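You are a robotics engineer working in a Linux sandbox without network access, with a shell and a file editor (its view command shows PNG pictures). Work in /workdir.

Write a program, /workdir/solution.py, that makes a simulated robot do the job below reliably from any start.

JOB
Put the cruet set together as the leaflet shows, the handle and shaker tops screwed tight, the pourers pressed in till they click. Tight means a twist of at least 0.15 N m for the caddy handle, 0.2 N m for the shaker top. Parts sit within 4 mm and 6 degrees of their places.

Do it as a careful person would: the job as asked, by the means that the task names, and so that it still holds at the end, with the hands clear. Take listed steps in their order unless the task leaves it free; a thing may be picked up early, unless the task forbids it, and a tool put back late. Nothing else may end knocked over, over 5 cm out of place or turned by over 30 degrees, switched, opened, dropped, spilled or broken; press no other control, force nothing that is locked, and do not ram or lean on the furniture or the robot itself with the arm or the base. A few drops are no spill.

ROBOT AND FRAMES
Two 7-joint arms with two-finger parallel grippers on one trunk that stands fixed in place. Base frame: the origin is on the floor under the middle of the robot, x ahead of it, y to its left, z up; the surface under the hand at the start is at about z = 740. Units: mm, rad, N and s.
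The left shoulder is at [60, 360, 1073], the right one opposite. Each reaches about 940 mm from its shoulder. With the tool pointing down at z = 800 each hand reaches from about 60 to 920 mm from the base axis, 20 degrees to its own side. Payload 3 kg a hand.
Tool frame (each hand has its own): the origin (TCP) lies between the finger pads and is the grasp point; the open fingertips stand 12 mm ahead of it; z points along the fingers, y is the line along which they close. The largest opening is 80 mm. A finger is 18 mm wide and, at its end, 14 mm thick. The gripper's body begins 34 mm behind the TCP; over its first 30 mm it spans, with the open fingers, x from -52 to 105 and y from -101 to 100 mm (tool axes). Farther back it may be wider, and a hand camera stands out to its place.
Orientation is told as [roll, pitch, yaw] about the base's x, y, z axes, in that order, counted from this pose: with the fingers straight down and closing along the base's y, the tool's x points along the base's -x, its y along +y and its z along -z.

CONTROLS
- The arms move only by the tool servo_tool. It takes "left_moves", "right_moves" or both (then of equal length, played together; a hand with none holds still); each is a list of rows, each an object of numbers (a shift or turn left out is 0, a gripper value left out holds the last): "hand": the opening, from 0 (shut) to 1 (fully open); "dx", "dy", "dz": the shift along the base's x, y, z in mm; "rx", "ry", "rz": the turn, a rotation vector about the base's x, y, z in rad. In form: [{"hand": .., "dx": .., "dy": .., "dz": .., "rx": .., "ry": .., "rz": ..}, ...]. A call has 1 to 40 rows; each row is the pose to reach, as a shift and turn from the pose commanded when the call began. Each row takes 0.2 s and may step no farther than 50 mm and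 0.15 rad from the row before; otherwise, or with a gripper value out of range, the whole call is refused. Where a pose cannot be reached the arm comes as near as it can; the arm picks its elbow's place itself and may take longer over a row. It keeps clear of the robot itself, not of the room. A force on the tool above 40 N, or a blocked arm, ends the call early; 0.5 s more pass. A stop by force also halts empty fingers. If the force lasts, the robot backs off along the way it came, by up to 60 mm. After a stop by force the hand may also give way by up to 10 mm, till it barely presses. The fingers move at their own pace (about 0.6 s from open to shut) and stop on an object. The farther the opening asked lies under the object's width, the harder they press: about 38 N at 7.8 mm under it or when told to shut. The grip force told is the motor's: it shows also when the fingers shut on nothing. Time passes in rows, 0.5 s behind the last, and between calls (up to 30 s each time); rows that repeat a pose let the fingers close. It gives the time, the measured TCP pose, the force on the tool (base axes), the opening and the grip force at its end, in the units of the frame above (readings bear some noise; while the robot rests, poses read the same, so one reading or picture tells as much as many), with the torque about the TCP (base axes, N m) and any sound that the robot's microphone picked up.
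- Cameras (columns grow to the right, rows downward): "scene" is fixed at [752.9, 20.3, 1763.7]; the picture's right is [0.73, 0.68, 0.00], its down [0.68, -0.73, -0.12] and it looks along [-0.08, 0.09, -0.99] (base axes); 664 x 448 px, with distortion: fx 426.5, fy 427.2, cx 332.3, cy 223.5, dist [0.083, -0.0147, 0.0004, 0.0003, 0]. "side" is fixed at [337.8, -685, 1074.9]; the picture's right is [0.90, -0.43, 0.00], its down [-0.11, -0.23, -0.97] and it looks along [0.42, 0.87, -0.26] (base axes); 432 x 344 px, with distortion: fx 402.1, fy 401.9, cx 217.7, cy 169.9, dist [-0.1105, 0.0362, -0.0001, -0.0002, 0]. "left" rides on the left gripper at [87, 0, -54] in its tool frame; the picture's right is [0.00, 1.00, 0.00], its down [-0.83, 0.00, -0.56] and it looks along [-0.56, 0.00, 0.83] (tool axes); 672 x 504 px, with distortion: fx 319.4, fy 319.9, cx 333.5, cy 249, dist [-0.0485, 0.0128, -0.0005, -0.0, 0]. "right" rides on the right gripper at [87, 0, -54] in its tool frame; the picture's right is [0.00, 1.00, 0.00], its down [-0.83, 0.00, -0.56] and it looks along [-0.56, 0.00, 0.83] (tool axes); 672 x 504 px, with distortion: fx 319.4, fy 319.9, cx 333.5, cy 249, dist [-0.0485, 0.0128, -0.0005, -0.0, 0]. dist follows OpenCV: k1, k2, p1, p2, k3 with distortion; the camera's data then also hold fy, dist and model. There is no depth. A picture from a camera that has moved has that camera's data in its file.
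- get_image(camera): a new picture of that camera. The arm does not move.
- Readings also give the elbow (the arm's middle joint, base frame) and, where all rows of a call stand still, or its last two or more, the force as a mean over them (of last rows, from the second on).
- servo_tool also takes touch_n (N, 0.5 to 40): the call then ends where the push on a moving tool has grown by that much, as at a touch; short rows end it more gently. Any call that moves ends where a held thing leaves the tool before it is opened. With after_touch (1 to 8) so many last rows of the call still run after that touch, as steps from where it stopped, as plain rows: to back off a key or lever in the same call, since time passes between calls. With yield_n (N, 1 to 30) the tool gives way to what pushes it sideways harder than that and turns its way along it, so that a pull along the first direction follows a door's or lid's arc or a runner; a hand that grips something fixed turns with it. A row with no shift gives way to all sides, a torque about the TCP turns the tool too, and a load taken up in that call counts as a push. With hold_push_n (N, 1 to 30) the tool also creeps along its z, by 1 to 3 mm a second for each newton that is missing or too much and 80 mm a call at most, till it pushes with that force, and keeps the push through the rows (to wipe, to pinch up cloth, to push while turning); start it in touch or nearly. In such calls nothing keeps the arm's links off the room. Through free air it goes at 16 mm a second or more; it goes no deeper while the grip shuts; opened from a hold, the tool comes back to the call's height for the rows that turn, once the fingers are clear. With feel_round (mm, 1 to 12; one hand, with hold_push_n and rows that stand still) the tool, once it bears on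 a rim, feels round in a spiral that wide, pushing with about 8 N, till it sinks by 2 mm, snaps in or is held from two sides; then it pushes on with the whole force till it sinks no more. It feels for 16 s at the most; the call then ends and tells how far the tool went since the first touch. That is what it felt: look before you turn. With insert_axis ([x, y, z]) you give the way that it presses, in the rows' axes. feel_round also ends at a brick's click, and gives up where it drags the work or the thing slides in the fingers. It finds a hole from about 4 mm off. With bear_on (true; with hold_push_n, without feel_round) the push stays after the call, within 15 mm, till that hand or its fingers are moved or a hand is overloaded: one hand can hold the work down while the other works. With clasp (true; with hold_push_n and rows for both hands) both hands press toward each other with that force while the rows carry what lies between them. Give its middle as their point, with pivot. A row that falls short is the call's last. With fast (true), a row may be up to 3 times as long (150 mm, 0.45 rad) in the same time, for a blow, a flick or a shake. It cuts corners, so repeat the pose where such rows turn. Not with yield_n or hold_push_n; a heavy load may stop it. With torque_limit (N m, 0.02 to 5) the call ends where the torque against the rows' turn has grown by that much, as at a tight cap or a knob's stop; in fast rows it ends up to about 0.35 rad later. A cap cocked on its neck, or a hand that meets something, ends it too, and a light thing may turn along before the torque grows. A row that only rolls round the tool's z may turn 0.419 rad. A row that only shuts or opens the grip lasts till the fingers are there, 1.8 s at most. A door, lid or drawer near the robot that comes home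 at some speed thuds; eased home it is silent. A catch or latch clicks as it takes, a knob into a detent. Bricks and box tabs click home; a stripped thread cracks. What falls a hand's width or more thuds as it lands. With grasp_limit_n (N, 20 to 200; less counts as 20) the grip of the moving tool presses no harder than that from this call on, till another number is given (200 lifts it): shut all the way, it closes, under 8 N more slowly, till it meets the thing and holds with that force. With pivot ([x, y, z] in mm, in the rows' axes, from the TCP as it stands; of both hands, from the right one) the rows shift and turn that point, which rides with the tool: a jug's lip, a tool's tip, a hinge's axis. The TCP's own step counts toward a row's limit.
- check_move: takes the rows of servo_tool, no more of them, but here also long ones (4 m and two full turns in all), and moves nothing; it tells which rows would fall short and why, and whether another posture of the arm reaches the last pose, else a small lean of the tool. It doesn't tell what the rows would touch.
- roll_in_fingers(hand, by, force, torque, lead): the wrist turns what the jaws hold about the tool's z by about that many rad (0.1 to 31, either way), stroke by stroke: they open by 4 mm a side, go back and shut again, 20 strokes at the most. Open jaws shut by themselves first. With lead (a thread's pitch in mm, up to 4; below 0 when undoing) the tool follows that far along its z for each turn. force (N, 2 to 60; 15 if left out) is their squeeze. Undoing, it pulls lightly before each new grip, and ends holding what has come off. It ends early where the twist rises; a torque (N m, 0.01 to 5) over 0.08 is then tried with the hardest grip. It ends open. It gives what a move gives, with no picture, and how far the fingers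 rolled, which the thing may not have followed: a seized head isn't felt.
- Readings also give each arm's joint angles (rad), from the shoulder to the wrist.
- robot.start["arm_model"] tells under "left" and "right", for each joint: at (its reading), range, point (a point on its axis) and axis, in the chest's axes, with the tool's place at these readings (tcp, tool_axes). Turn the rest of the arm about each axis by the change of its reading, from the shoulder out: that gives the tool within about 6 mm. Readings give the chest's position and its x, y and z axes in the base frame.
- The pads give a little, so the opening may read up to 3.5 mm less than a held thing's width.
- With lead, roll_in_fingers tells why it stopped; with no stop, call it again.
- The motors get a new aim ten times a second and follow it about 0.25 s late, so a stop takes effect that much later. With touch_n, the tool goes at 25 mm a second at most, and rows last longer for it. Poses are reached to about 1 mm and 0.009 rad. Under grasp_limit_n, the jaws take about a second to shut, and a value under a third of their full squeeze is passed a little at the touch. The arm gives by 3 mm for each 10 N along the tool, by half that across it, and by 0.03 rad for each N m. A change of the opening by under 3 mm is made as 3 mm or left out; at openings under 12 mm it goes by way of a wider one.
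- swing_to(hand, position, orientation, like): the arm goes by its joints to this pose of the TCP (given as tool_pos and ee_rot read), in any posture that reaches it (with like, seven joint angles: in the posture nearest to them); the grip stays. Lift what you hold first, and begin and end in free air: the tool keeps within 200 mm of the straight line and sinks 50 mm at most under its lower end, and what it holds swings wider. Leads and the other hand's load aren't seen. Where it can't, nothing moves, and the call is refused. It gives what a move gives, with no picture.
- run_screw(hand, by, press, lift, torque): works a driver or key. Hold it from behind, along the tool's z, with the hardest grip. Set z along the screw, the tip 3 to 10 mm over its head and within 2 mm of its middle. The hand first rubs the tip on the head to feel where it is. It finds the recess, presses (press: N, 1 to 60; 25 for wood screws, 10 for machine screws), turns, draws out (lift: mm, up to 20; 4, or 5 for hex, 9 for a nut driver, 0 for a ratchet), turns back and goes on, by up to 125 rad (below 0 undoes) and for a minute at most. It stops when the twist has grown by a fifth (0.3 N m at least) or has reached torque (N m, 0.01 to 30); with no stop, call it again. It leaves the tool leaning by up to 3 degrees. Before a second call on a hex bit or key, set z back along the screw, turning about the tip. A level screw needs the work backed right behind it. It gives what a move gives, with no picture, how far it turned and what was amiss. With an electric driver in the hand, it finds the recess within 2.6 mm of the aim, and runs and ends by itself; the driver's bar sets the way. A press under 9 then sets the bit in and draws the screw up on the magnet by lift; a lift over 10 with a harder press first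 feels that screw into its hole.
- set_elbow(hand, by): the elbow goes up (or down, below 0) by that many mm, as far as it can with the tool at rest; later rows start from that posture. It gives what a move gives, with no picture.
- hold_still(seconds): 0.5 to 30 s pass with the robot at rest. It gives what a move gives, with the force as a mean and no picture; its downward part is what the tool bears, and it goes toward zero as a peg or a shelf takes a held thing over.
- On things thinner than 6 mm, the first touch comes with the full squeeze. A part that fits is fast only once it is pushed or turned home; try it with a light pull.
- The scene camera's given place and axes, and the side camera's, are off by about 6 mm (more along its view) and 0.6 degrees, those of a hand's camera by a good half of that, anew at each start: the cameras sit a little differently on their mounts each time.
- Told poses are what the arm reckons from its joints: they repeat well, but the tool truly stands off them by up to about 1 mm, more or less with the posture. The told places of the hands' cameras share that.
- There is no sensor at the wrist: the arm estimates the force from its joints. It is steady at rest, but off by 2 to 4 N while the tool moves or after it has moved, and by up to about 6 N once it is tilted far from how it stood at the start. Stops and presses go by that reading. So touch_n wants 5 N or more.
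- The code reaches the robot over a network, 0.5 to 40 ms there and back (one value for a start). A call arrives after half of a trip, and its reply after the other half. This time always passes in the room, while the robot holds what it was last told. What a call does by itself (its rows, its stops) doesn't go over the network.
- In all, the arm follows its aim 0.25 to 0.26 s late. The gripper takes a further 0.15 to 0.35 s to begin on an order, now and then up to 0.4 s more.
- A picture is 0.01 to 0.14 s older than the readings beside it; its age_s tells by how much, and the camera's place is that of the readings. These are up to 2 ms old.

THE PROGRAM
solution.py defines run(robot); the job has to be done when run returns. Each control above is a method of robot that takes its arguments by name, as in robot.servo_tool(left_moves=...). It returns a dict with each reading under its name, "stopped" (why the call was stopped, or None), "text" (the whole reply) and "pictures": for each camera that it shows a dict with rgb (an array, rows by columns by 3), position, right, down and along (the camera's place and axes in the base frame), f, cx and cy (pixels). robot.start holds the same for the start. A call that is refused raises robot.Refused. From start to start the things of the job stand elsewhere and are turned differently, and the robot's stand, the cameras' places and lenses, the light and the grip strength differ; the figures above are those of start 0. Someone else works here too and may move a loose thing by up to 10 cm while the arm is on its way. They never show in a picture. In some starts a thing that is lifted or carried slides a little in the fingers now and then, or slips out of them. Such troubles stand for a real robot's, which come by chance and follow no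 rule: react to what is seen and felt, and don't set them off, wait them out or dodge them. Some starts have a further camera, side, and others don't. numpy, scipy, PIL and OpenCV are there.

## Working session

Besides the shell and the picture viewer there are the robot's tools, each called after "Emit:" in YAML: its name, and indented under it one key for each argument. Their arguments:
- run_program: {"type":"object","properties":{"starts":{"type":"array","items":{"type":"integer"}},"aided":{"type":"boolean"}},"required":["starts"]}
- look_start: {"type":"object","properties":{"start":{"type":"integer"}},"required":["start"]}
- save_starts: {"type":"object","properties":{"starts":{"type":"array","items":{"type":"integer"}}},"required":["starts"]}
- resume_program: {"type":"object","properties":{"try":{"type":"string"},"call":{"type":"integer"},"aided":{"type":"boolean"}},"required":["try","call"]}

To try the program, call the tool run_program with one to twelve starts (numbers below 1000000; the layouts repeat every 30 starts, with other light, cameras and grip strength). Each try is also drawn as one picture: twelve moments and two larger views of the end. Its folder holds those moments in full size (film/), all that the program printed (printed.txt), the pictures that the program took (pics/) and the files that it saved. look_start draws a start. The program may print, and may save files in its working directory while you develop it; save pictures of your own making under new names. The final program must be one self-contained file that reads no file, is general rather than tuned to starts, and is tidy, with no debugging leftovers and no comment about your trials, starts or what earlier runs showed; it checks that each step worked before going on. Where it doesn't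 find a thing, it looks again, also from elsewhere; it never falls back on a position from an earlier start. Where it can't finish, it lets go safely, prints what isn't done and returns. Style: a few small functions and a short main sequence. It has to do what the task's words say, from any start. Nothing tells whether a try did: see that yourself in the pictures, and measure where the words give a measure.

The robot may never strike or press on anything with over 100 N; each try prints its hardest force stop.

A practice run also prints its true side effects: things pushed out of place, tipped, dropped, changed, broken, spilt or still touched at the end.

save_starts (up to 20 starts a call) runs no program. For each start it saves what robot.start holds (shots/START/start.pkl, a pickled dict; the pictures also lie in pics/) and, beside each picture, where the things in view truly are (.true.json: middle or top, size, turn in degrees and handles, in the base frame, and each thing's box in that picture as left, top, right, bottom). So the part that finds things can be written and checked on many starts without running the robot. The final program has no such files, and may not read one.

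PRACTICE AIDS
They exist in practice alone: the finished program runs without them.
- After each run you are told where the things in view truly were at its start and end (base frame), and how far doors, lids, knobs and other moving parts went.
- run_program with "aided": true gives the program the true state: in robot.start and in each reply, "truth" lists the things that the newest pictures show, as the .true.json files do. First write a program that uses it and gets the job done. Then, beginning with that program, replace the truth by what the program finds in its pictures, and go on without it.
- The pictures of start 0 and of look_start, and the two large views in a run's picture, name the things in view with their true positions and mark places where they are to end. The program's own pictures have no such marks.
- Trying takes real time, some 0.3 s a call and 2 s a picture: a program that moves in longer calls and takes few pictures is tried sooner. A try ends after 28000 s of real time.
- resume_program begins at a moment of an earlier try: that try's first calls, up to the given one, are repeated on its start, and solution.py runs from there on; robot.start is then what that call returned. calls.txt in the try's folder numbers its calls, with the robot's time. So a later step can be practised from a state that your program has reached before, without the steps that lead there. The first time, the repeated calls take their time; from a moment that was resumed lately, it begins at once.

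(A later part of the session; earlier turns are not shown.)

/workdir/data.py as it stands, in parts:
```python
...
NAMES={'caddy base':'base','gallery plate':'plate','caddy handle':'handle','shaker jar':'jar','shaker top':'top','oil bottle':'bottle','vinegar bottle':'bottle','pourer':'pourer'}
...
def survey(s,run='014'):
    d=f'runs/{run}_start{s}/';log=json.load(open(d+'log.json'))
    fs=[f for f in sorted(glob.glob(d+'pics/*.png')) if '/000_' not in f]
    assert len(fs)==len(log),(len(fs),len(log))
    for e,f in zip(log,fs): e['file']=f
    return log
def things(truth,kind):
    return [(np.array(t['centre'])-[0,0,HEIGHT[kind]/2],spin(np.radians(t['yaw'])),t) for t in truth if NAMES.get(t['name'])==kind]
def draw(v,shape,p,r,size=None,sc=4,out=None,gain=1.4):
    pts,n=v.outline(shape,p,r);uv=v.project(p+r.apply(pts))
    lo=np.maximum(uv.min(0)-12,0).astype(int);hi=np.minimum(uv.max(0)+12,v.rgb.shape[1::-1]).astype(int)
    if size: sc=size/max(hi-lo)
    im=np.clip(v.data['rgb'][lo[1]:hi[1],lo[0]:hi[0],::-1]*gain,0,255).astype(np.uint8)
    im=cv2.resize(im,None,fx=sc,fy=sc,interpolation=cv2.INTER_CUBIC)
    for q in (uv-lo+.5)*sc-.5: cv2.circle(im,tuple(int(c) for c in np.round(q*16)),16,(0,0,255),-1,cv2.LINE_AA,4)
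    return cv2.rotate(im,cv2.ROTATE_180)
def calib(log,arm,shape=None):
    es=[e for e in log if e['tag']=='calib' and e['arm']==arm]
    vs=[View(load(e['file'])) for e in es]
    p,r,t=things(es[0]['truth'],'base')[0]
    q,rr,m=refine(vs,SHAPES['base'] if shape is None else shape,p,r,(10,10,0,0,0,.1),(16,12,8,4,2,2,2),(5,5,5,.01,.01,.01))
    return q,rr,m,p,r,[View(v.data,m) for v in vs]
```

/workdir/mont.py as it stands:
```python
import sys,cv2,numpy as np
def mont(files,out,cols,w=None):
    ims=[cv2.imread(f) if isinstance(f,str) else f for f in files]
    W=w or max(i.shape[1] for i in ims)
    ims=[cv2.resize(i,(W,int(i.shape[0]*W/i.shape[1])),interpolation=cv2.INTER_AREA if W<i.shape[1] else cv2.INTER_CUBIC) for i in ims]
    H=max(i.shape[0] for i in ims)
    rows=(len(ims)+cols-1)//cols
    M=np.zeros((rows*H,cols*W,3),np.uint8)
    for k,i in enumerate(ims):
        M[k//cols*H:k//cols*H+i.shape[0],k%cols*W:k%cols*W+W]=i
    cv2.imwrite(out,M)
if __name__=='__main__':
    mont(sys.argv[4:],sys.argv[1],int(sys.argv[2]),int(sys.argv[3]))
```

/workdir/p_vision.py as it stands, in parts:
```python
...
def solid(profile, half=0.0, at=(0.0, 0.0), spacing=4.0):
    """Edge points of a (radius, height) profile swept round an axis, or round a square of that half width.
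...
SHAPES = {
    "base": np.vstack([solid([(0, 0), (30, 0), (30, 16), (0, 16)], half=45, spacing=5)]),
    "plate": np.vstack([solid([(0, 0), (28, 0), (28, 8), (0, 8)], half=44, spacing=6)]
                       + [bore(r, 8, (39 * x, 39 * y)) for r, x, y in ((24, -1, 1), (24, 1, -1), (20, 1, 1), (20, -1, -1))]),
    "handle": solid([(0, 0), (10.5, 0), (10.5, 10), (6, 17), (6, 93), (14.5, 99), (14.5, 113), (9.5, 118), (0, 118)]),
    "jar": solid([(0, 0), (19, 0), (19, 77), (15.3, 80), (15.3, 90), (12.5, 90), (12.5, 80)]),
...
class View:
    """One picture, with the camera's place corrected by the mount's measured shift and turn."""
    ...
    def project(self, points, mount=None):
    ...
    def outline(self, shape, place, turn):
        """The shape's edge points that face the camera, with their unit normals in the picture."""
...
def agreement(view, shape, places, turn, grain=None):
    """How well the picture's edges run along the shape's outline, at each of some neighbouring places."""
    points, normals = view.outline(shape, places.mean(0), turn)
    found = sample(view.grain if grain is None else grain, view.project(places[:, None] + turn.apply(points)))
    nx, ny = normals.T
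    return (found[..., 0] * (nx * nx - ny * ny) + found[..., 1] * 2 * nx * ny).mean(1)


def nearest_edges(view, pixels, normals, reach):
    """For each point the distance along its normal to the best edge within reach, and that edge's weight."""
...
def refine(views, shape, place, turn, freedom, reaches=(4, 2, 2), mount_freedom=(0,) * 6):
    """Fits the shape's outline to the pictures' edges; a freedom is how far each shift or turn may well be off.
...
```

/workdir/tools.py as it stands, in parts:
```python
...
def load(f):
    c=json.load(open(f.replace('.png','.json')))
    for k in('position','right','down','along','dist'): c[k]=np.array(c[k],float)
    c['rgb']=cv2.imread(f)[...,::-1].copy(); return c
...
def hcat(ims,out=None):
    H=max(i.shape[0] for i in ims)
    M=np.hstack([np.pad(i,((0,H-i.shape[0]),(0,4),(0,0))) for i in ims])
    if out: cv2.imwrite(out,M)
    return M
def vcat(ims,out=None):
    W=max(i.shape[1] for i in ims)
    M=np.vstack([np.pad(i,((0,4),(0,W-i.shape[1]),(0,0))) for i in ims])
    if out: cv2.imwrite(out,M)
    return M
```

View /workdir/v/a.png

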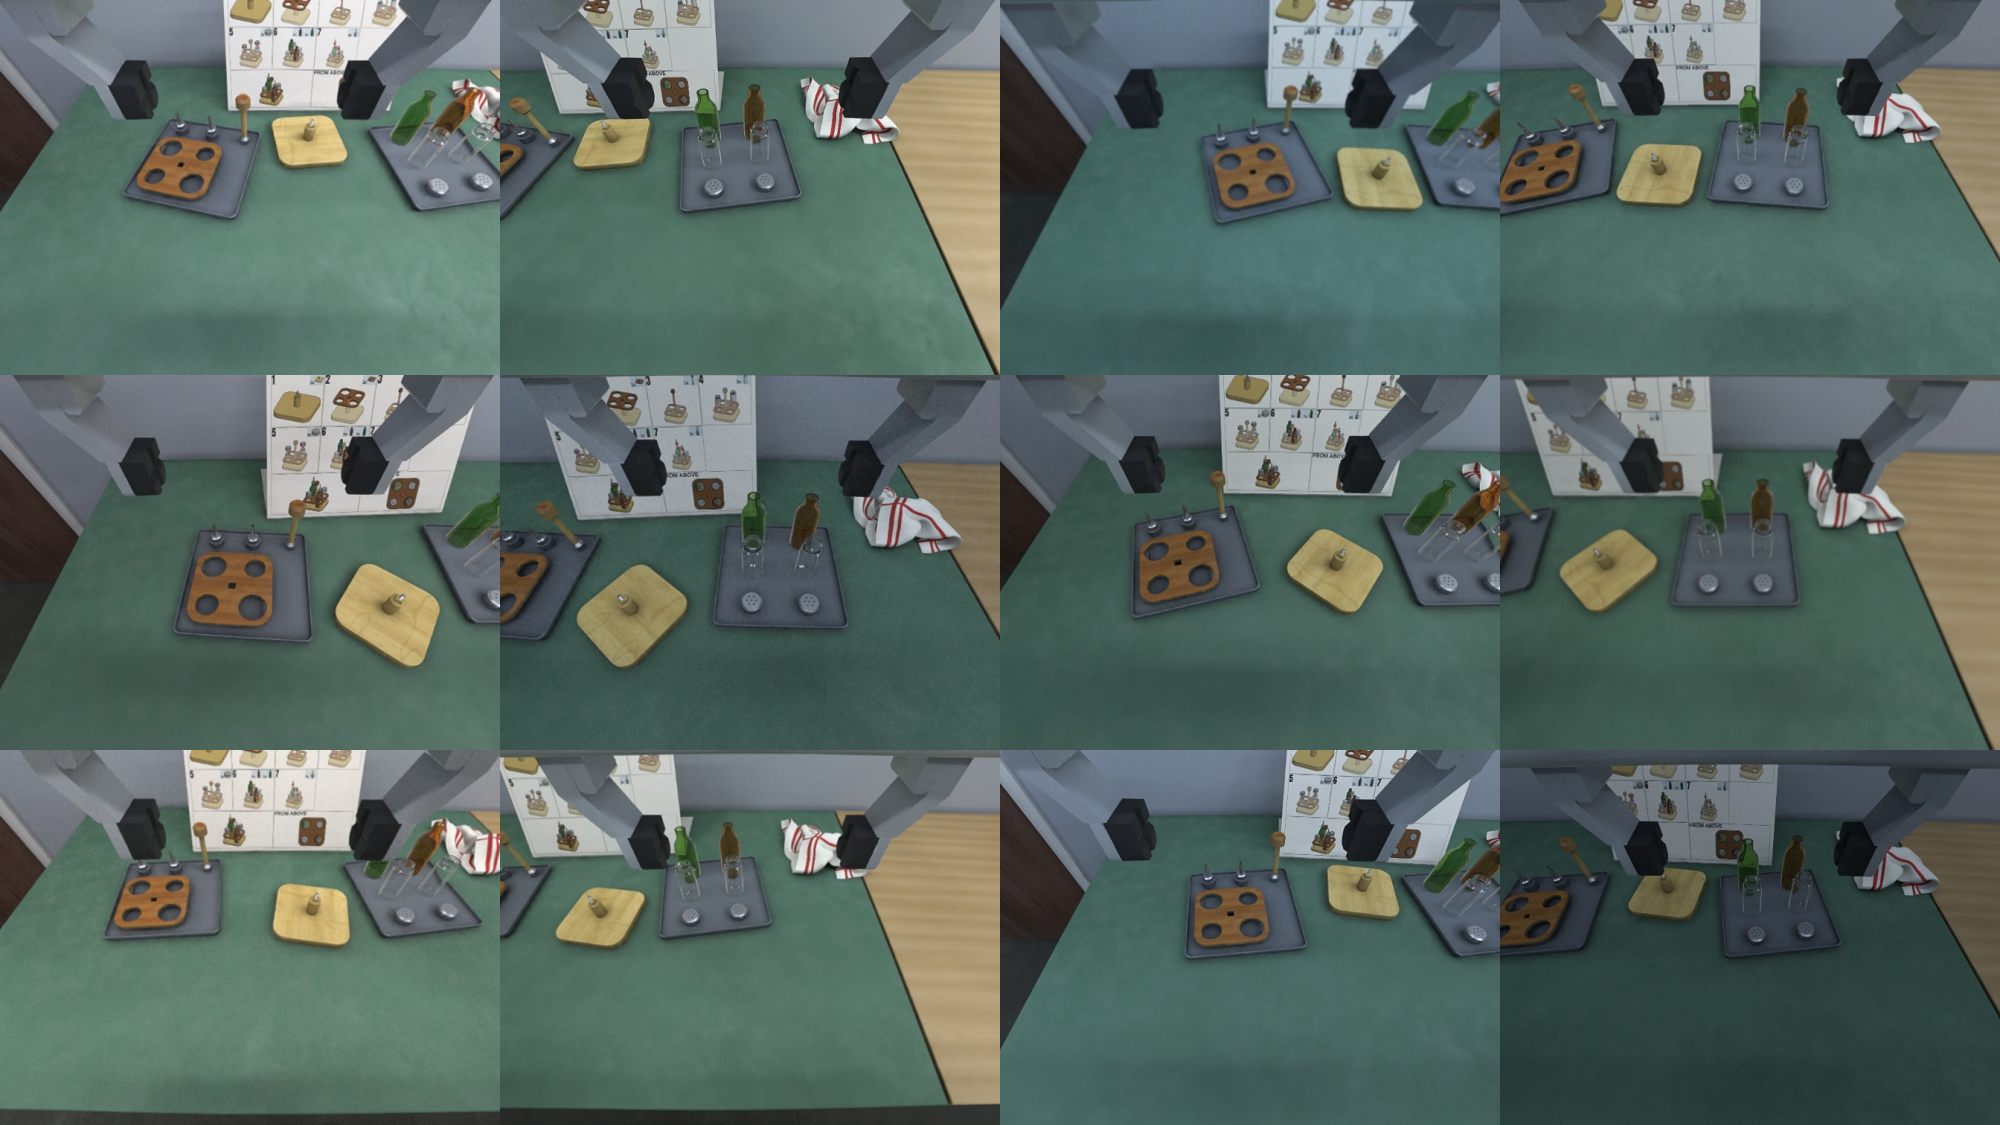

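```bash
cd /workdir && python3 -c "
from data import *
ims=[]
log=survey(1)
for e in log:
    if e['tag'].split()[0] in('hover','carry'):
        ims.append(cv2.rotate(cv2.imread(e['file']),cv2.ROTATE_180))
from mont import mont
mont(ims,'v/a.png',4,500)
"
```

```text
(no output)
```

View /workdir/v/a.png

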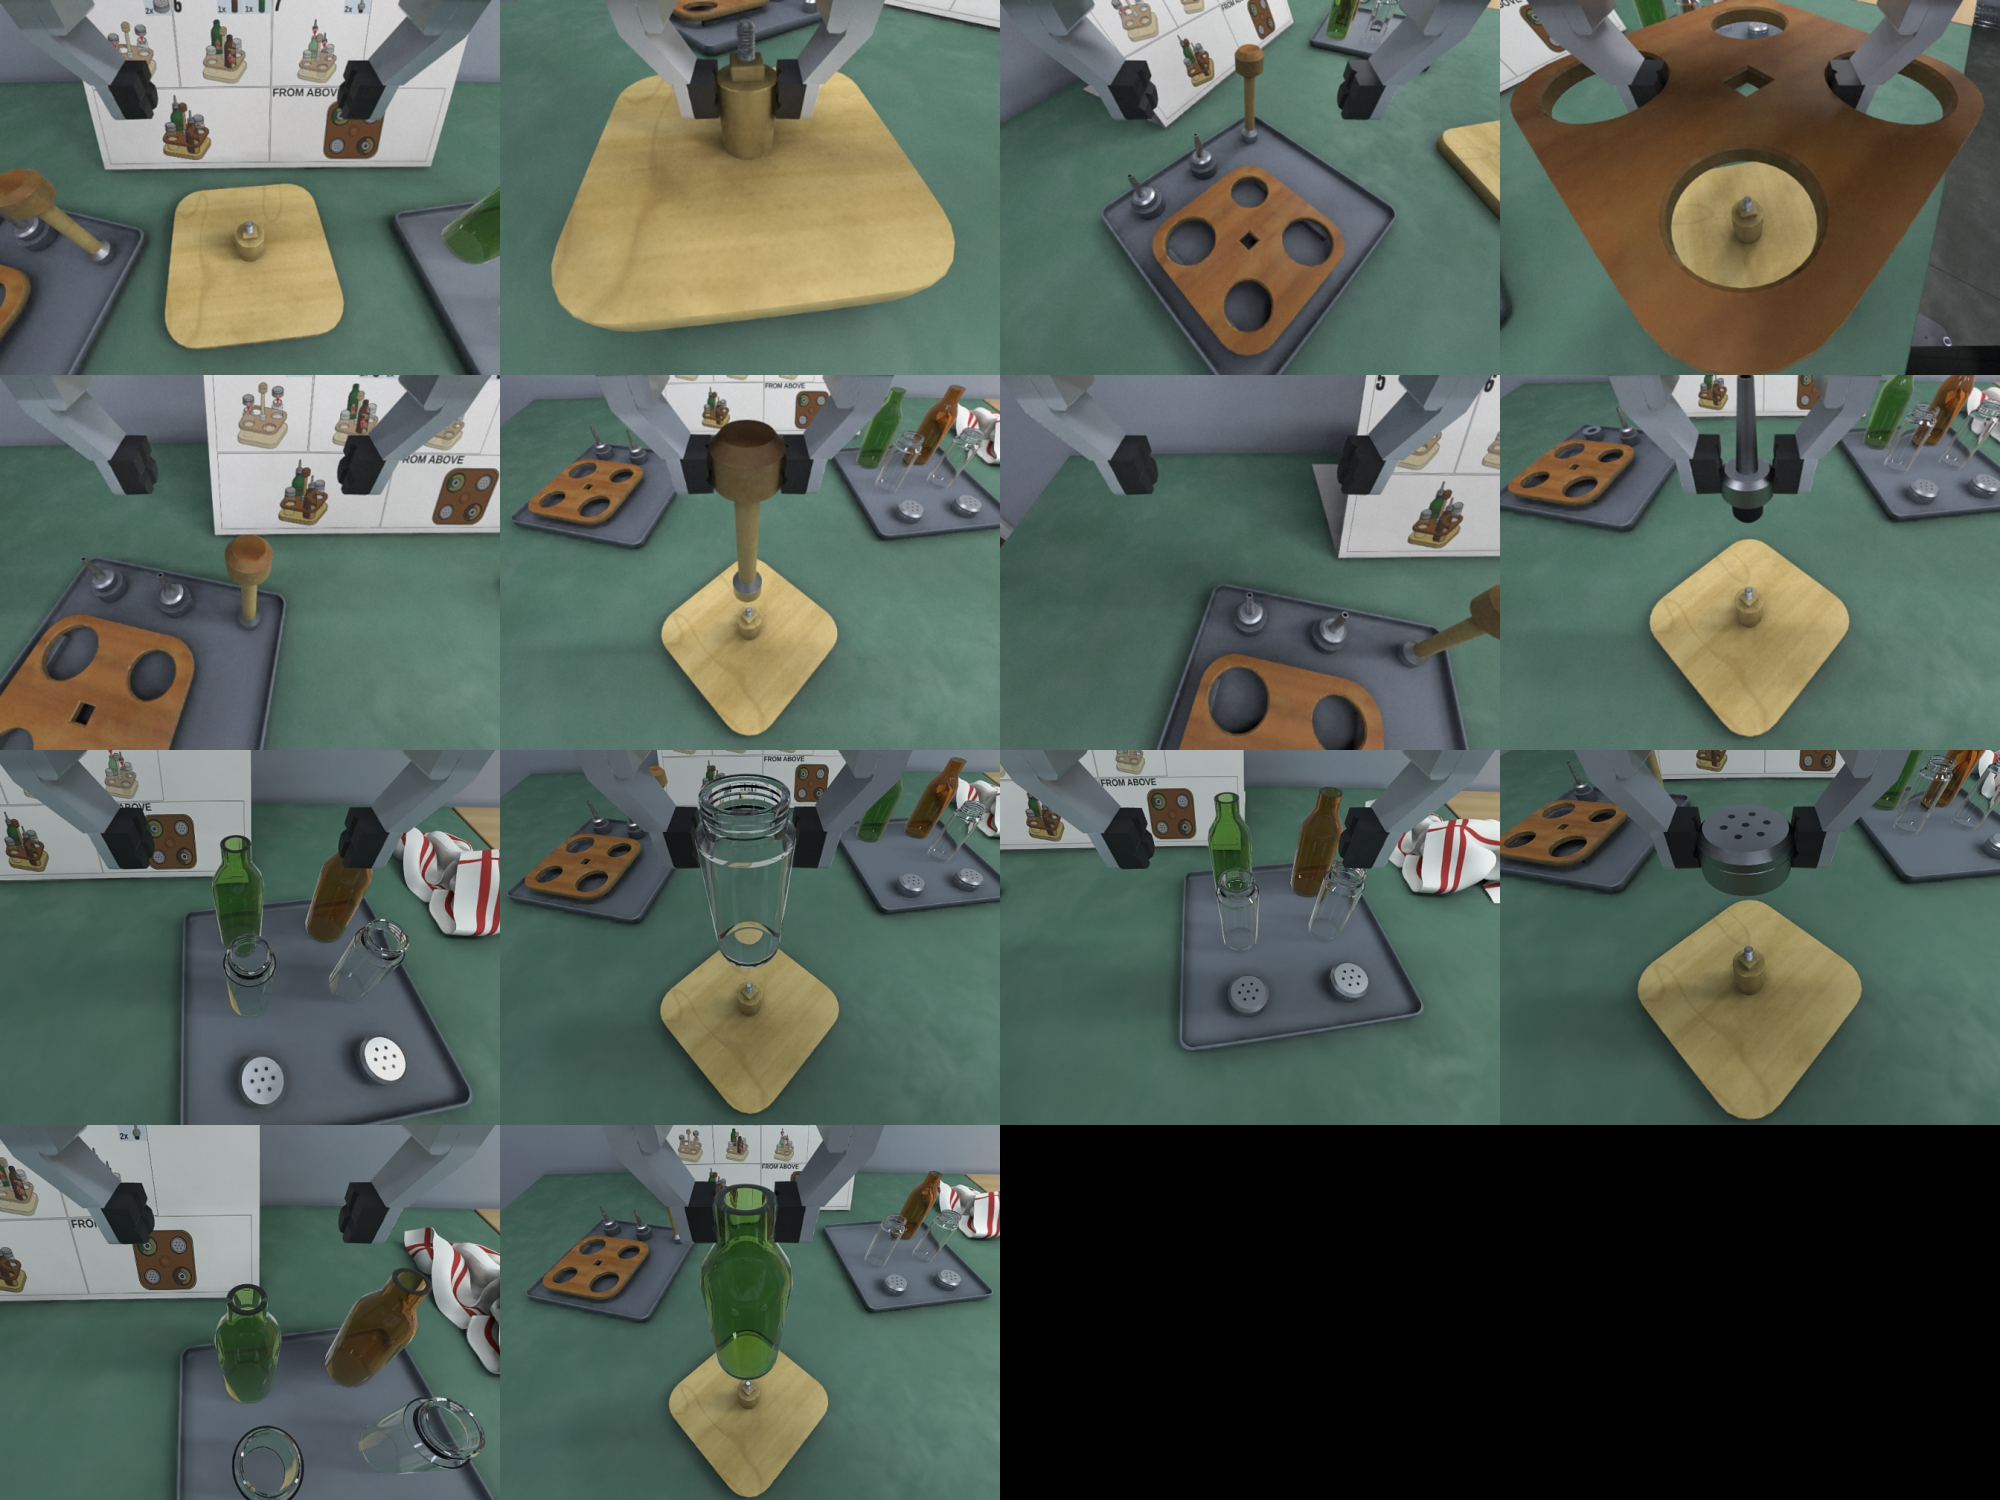

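```bash
cd /workdir && cat > t2.py <<'EOF'
from data import *
import sys,pickle,os
np.set_printoptions(precision=2,suppress=True,linewidth=200)
def mounts():
    if os.path.exists('mounts.pkl'): return pickle.load(open('mounts.pkl','rb'))
    M={}
    for s in (1,3,11,14):
        log=survey(s)
        for arm in('left','right'): M[s,arm]=calib(log,arm)[2]
    pickle.dump(M,open('mounts.pkl','wb'));return M
def cases(kind,tags,starts=(1,3,11,14)):
    M=mounts()
    for s in starts:
        for e in survey(s):
            t=e['tag'].split(' ',1)
            if t[0] in tags and NAMES.get(t[-1])==kind:
                c=things(e['truth'],kind)
                if not c: continue
                p,r,tr=min(c,key=lambda c:np.linalg.norm(c[0][:2]-e['p'][:2]))
                if tr['tilt']>3: continue
                yield s,e,View(load(e['file']),M[s,e['arm']]),p,r
if __name__=='__main__':
    kind=sys.argv[1];ims=[]
    for s,e,v,p,r in cases(kind,('hover','grip','carry')):
        fr=(1.5,1.5,1.5,.01,.01,.03 if kind in('plate','base') else 0)
        q,rr,_=refine([v],SHAPES[kind],p,r,fr,(8,4,2,2))
        print(s,e['tag'],q-p,np.degrees((rr*r.inv()).as_rotvec()),agreement(v,SHAPES[kind],q[None],rr), q-e['p'])
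        if s in(1,3): ims.append(draw(v,SHAPES[kind],q,rr,size=640))
    vcat([hcat(ims[:3]),hcat(ims[3:])],'v/a.png')
EOF
python3 t2.py plate
```

```text
1 hover gallery plate [ 2.47  0.35 -0.52] [-0.04 -0.28 -0.02] [0.84] [   1.87    0.55 -165.42]
1 grip gallery plate [ 1.    1.11 -0.1 ] [-0.41 -0.42  0.09] [0.41] [ 1.3   0.21 -5.9 ]
1 carry gallery plate [0.9  0.92 1.  ] [-0.3  -0.09 -0.06] [0.41] [ 0.1   0.52 -5.3 ]
3 hover gallery plate [ 0.02 -0.77 -0.59] [ 0.06 -0.31  0.16] [0.85] [   0.22   -0.87 -165.39]
3 grip gallery plate [-0.14 -1.66  0.23] [-0.27 -0.37  0.09] [0.43] [-0.34 -1.76 -4.37]
3 carry gallery plate [-0.16 -1.66 -0.18] [-0.21 -0.13 -0.19] [0.45] [-0.56 -1.96 -4.68]
11 hover gallery plate [-0.15  0.19 -0.42] [-0.04 -0.1  -0.66] [0.79] [   0.15   -0.01 -164.52]
11 grip gallery plate [-0.51  0.66  0.41] [-0.35 -0.23  0.27] [0.3] [-0.61  1.56 -4.09]
11 carry gallery plate [-0.97  0.5   0.78] [ 0.1   0.45 -0.34] [0.34] [-0.57  1.7  -6.42]
14 hover gallery plate [ 0.83 -1.43 -0.74] [ 0.   -0.26  0.02] [0.86] [   0.63   -1.83 -165.14]
14 grip gallery plate [ 0.81 -0.65  0.49] [-0.2  -0.2   0.07] [0.34] [ 0.81  0.85 -4.61]
14 carry gallery plate [ 1.05 -0.1   0.1 ] [-0.22 -0.01  0.05] [0.3] [ 1.05  0.5  -4.7 ]
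```

View /workdir/v/a.png

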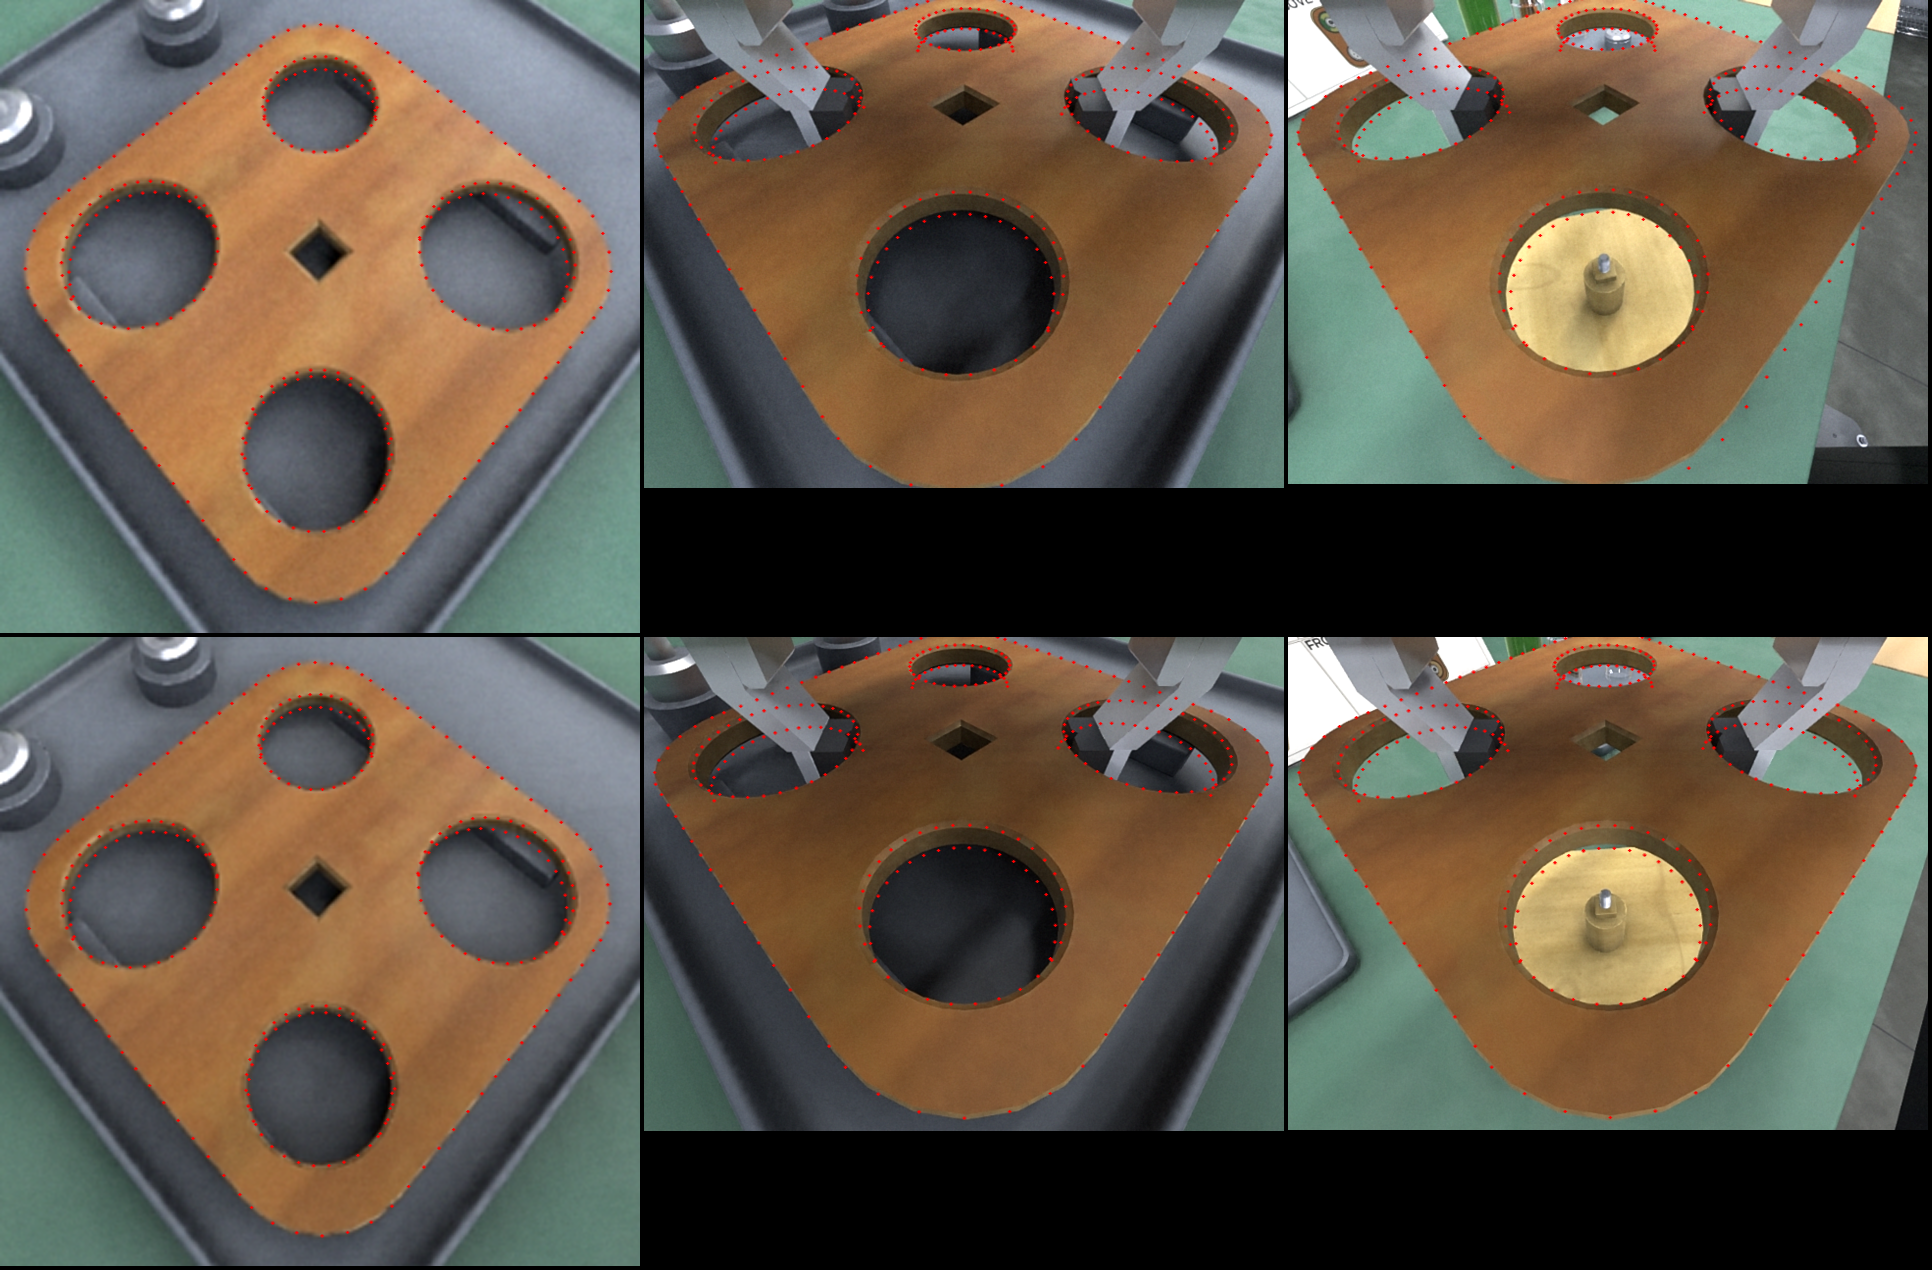

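```bash
cd /workdir && cat > fitdim.py <<'EOF'
from t2 import *
def fitdims(make,d0,sig,cs,free,reaches=(6,4,3,2,2,1.5,1.5)):
    d=np.array(d0,float);sig=np.array(sig,float);fi=np.nonzero(sig)[0]
    poses=[[p.copy(),r] for s,e,v,p,r in cs];free=np.array(free,float);fj=np.nonzero(free)[0]
    X=np.zeros((len(cs),len(fj)));xd=np.zeros(len(fi))
    def st(i,x):
        c=np.zeros(6);c[fj]=x*free[fj];return poses[i][0]+c[:3],Rot.from_rotvec(c[3:])*poses[i][1]
    def dm(xd):
        q=d.copy();q[fi]+=xd*sig[fi];return q
    for reach in reaches:
        S=make(*dm(xd));Sd=[]
        for k in np.eye(len(fi)):
            for eps in(1e-3,-1e-3):
                T=make(*dm(xd+eps*k))
                if T.shape==S.shape: break
            Sd.append((T[:,:3]-S[:,:3])/eps*1e-3)
        A=[];G=[];W=[];n=len(fi)+X.size
        for i,(s,e,v,_,_) in enumerate(cs):
            p,r=st(i,X[i]);pts,nr=v.outline(S,p,r)
            sight=r.inv().apply(v.eye-p)-S[:,:3];a,b=((sight*S[:,k:k+3]).sum(1)>0 for k in(6,9));idx=np.nonzero((a!=b)|(a&(S[:,12]>0)))[0]
            if len(idx)!=len(pts):
                from scipy.spatial import cKDTree
                idx=cKDTree(S[:,:3]).query(pts)[1]
            now=v.project(p+r.apply(pts));g,w=nearest_edges(v,now,nr,reach)
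            J=np.zeros((len(pts),n))
            for k,D in enumerate(Sd): J[:,k]=((v.project(p+r.apply(pts+D[idx]))-now)*nr).sum(1)/1e-3
            for k,u in enumerate(np.eye(len(fj))):
                p2,r2=st(i,X[i]+1e-3*u);J[:,len(fi)+i*len(fj)+k]=((v.project(p2+r2.apply(pts))-now)*nr).sum(1)/1e-3
            A.append(J);G.append(g);W.append(w)
        A=np.vstack(A);G=np.hstack(G);W=np.hstack(W);x=np.r_[xd,X.ravel()];step=np.zeros(n)
        for sp in np.geomspace(reach,max(.5,reach/4),8):
            w=W/(1+((G-A@step)/sp)**2)**2
            step=np.linalg.solve(A.T@(w[:,None]*A)+np.eye(n),A.T@(w*G)-x)
        x=x+step;xd=x[:len(fi)];X=x[len(fi):].reshape(X.shape)
    S=make(*dm(xd));print('dims',dm(xd))
    out=[]
    for i,(s,e,v,p0,r0) in enumerate(cs):
        p,r=st(i,X[i]);out.append((p,r))
        print(s,e['tag'],p-p0,np.degrees((r*r0.inv()).as_rotvec()),agreement(v,S,p[None],r),p-e['p'])
    return S,out
def show(cs,S,out,idx,size=900):
    hcat([draw(cs[i][2],S,*out[i],size=size) for i in idx],'v/a.png')
EOF
cat > t3.py <<'EOF'
from fitdim import *
def plate(half,r,ch,R1,R2,c2,at,k,kc):
    def bore(rad,at,half=0): return solid([(rad+5,8),(rad+c2,8),(rad,8-c2),(rad,0),(rad+5,0)],at=at)
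    return np.vstack([solid([(0,0),(r,0),(r,8-ch),(r-ch,8),(0,8)],half=half-r,spacing=6)]+[bore(R,(at*x,at*y)) for R,x,y in((R1,-1,1),(R1,1,-1),(R2,1,1),(R2,-1,-1))])
cs=list(cases('plate',('hover','grip','carry')))
S,out=fitdims(plate,(72,28,.8,24,20.3,1.,39,0,0),(.3,2,.3,.5,.5,.3,.2,0,0),cs,(1.5,1.5,1.,.01,.01,.03),reaches=(12,8,6,4,3,2,2,2))
show(cs,S,out,(2,5))
EOF
python3 t3.py
```

```text
dims [71.87 28.26  0.02 24.75 19.43 -0.01 39.3   0.    0.  ]
1 hover gallery plate [2.45 0.61 0.1 ] [ 0.12 -0.12 -0.13] [0.82] [   1.85    0.81 -164.8 ]
1 grip gallery plate [1.01 1.27 0.31] [-0.39 -0.22  0.01] [0.55] [ 1.31  0.37 -5.49]
1 carry gallery plate [1.81 0.95 0.75] [-0.45 -0.28 -0.14] [0.54] [ 1.01  0.55 -5.55]
3 hover gallery plate [ 0.01 -0.61  0.18] [ 0.31 -0.11  0.14] [0.83] [   0.21   -0.71 -164.62]
3 grip gallery plate [-0.36 -1.59  0.63] [-0.18 -0.37  0.2 ] [0.57] [-0.56 -1.69 -3.97]
3 carry gallery plate [-0.21 -1.61  0.27] [-0.23 -0.07 -0.2 ] [0.54] [-0.61 -1.91 -4.23]
11 hover gallery plate [-0.22  0.34  0.14] [-0.03  0.05 -0.66] [0.76] [   0.08    0.14 -163.96]
11 grip gallery plate [-0.86  0.72  0.77] [-0.35 -0.26  0.19] [0.45] [-0.96  1.62 -3.73]
11 carry gallery plate [-1.36  0.88  0.5 ] [-0.22 -0.29 -0.37] [0.47] [-0.96  2.08 -6.7 ]
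14 hover gallery plate [ 0.76 -1.25  0.03] [ 0.12  0.05 -0.01] [0.85] [   0.56   -1.65 -164.37]
14 grip gallery plate [ 0.73 -1.67  0.28] [-0.34 -0.36  0.1 ] [0.55] [ 0.73 -0.17 -4.82]
14 carry gallery plate [ 0.98 -1.2   0.11] [-0.14 -0.21  0.04] [0.5] [ 0.98 -0.6  -4.69]
```

View /workdir/v/a.png

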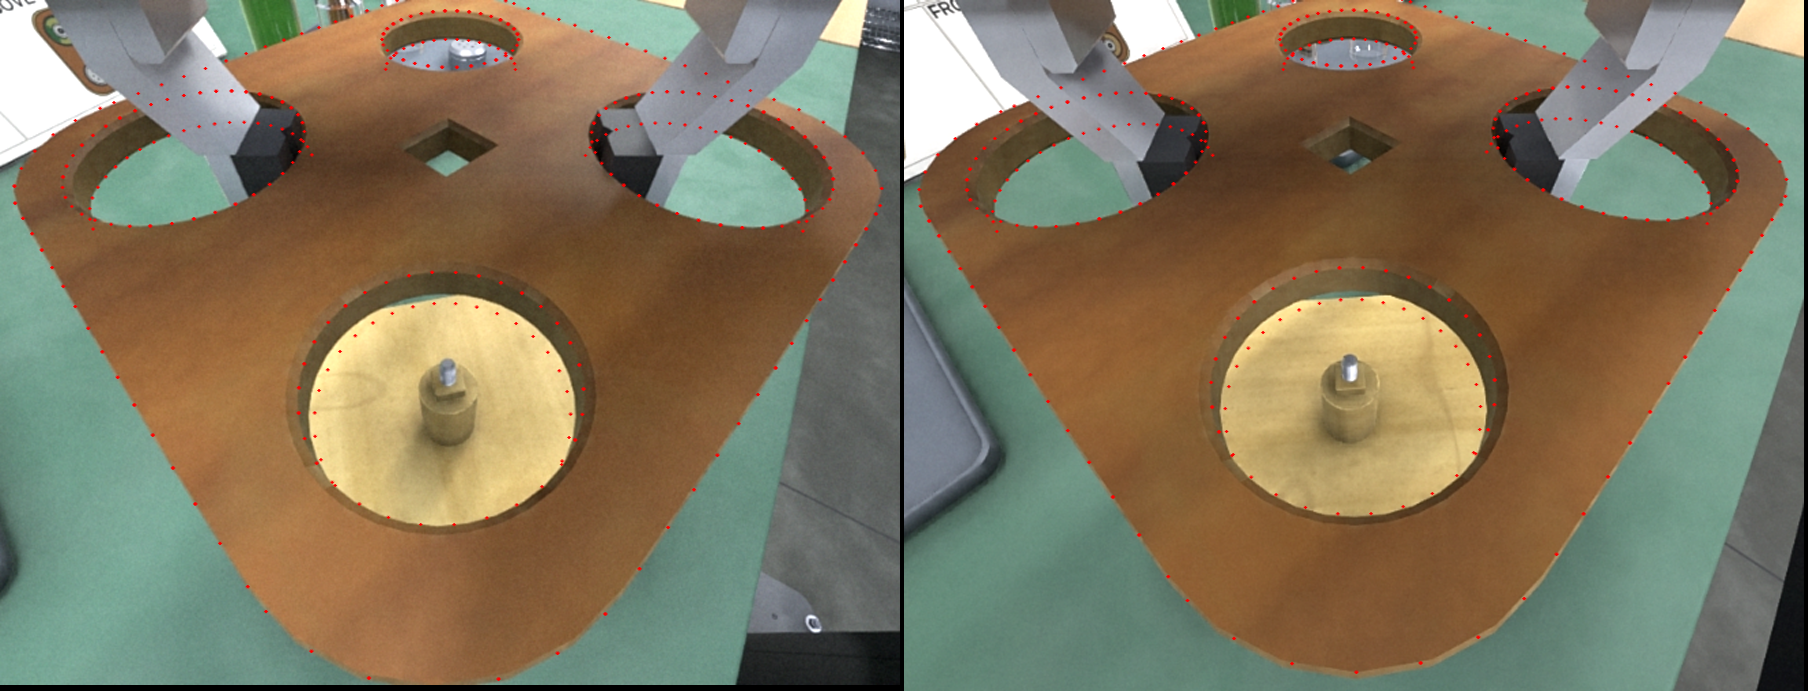

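```bash
cd /workdir && cat > t3.py <<'EOF'
from fitdim import *
def plate(half,r,h,R1,R2,h2,at,k):
    def bore(rad,at,half=0): return solid([(rad+5,h2),(rad,h2),(rad,0),(rad+5,0)],at=at)
    return np.vstack([solid([(0,0),(r,0),(r,h),(0,h)],half=half-r,spacing=4)]+[bore(R,(at*x,at*y)) for R,x,y in((R1,-1,1),(R1,1,-1),(R2,1,1),(R2,-1,-1))])
cs=list(cases('plate',('hover','grip','carry')))
S,out=fitdims(plate,(72,28,7.4,24.3,20.3,7,39,0),(.2,2,.0,.3,.3,.0,.1,0),cs,(1.5,1.5,1.,.01,.01,.03),reaches=(12,8,6,4,3,2,2,2))
show(cs,S,out,(2,5))
EOF
python3 t3.py; cp v/a.png v/b.png; cat > t4.py <<'EOF'
from fitdim import *
ims=[]
for kind in('handle','jar','top','bottle','pourer'):
    cs=list(cases(kind,('carry',),starts=(1,3)))[:1]+list(cases(kind,('grip',),starts=(14,)))[:1]
    for s,e,v,p,r in cs:
        q,rr,_=refine([v],SHAPES[kind],p,Rot.identity(),(1,1,1,0,0,0),(8,4,2,2))
        print(kind,s,e['tag'],q-p,q-e['p'])
        ims.append(draw(v,SHAPES[kind],q,rr,size=300 if kind=='top' else 700))
vcat([hcat(ims[:6]),hcat(ims[6:])],'v/a.png')
EOF
python3 t4.py
```

```text
dims [72.09 28.69  7.4  24.19 20.05  7.   39.02  0.  ]
1 hover gallery plate [2.6  0.32 0.21] [ 0.18 -0.11 -0.08] [0.85] [   2.      0.52 -164.69]
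1 grip gallery plate [1.16 0.98 0.77] [-0.08 -0.06 -0.02] [0.51] [ 1.46  0.08 -5.03]
1 carry gallery plate [2.16 0.62 1.16] [-0.11 -0.03 -0.06] [0.53] [ 1.36  0.22 -5.14]
3 hover gallery plate [ 0.16 -0.86  0.05] [ 0.23 -0.25  0.2 ] [0.87] [   0.36   -0.96 -164.75]
3 grip gallery plate [-0.17 -1.86  1.11] [ 0.13 -0.15  0.16] [0.53] [-0.37 -1.96 -3.49]
3 carry gallery plate [-0.01 -1.87  0.68] [ 0.1  0.2 -0.2] [0.53] [-0.41 -2.17 -3.82]
11 hover gallery plate [-0.04  0.14  0.31] [-0.    0.1  -0.66] [0.8] [   0.26   -0.06 -163.79]
11 grip gallery plate [-0.57  0.46  1.3 ] [-0.07  0.02  0.2 ] [0.4] [-0.67  1.36 -3.2 ]
11 carry gallery plate [-1.07  0.5   0.95] [ 0.12  0.08 -0.35] [0.47] [-0.67  1.7  -6.25]
14 hover gallery plate [ 0.95 -1.45 -0.05] [ 0.03 -0.08 -0.  ] [0.88] [   0.75   -1.85 -164.45]
14 grip gallery plate [ 1.01 -1.93  0.78] [-0.06 -0.05  0.09] [0.48] [ 1.01 -0.43 -4.32]
14 carry gallery plate [ 1.27 -1.48  0.57] [ 0.13  0.12 -0.01] [0.48] [ 1.27 -0.88 -4.23]
handle 1 carry caddy handle [ 0.22 -0.03  0.6 ] [   0.82    0.87 -106.7 ]
handle 14 grip caddy handle [ 0.34 -1.07  0.85] [   0.24   -0.67 -106.65]
jar 1 carry shaker jar [ 0.4  -1.1  -0.68] [  0.1   -1.   -76.08]
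jar 14 grip shaker jar [-1.1  -0.45  0.25] [ -0.6   -0.65 -75.05]
top 1 carry shaker top [ 0.04 -0.65  0.86] [  0.24  -0.75 -15.04]
top 14 grip shaker top [-0.53 -0.76  0.98] [ -0.53  -1.16 -14.12]
bottle 1 carry oil bottle [ 1.03 -0.72  0.03] [   0.83   -0.82 -118.57]
bottle 14 grip oil bottle [ 0.56 -0.87  0.24] [   0.36   -0.57 -117.56]
pourer 1 carry pourer [0.99 0.7  0.58] [ -0.11   0.4  -28.32]
pourer 14 grip pourer [ 0.09 -1.68  0.14] [  0.09  -0.78 -27.76]
```

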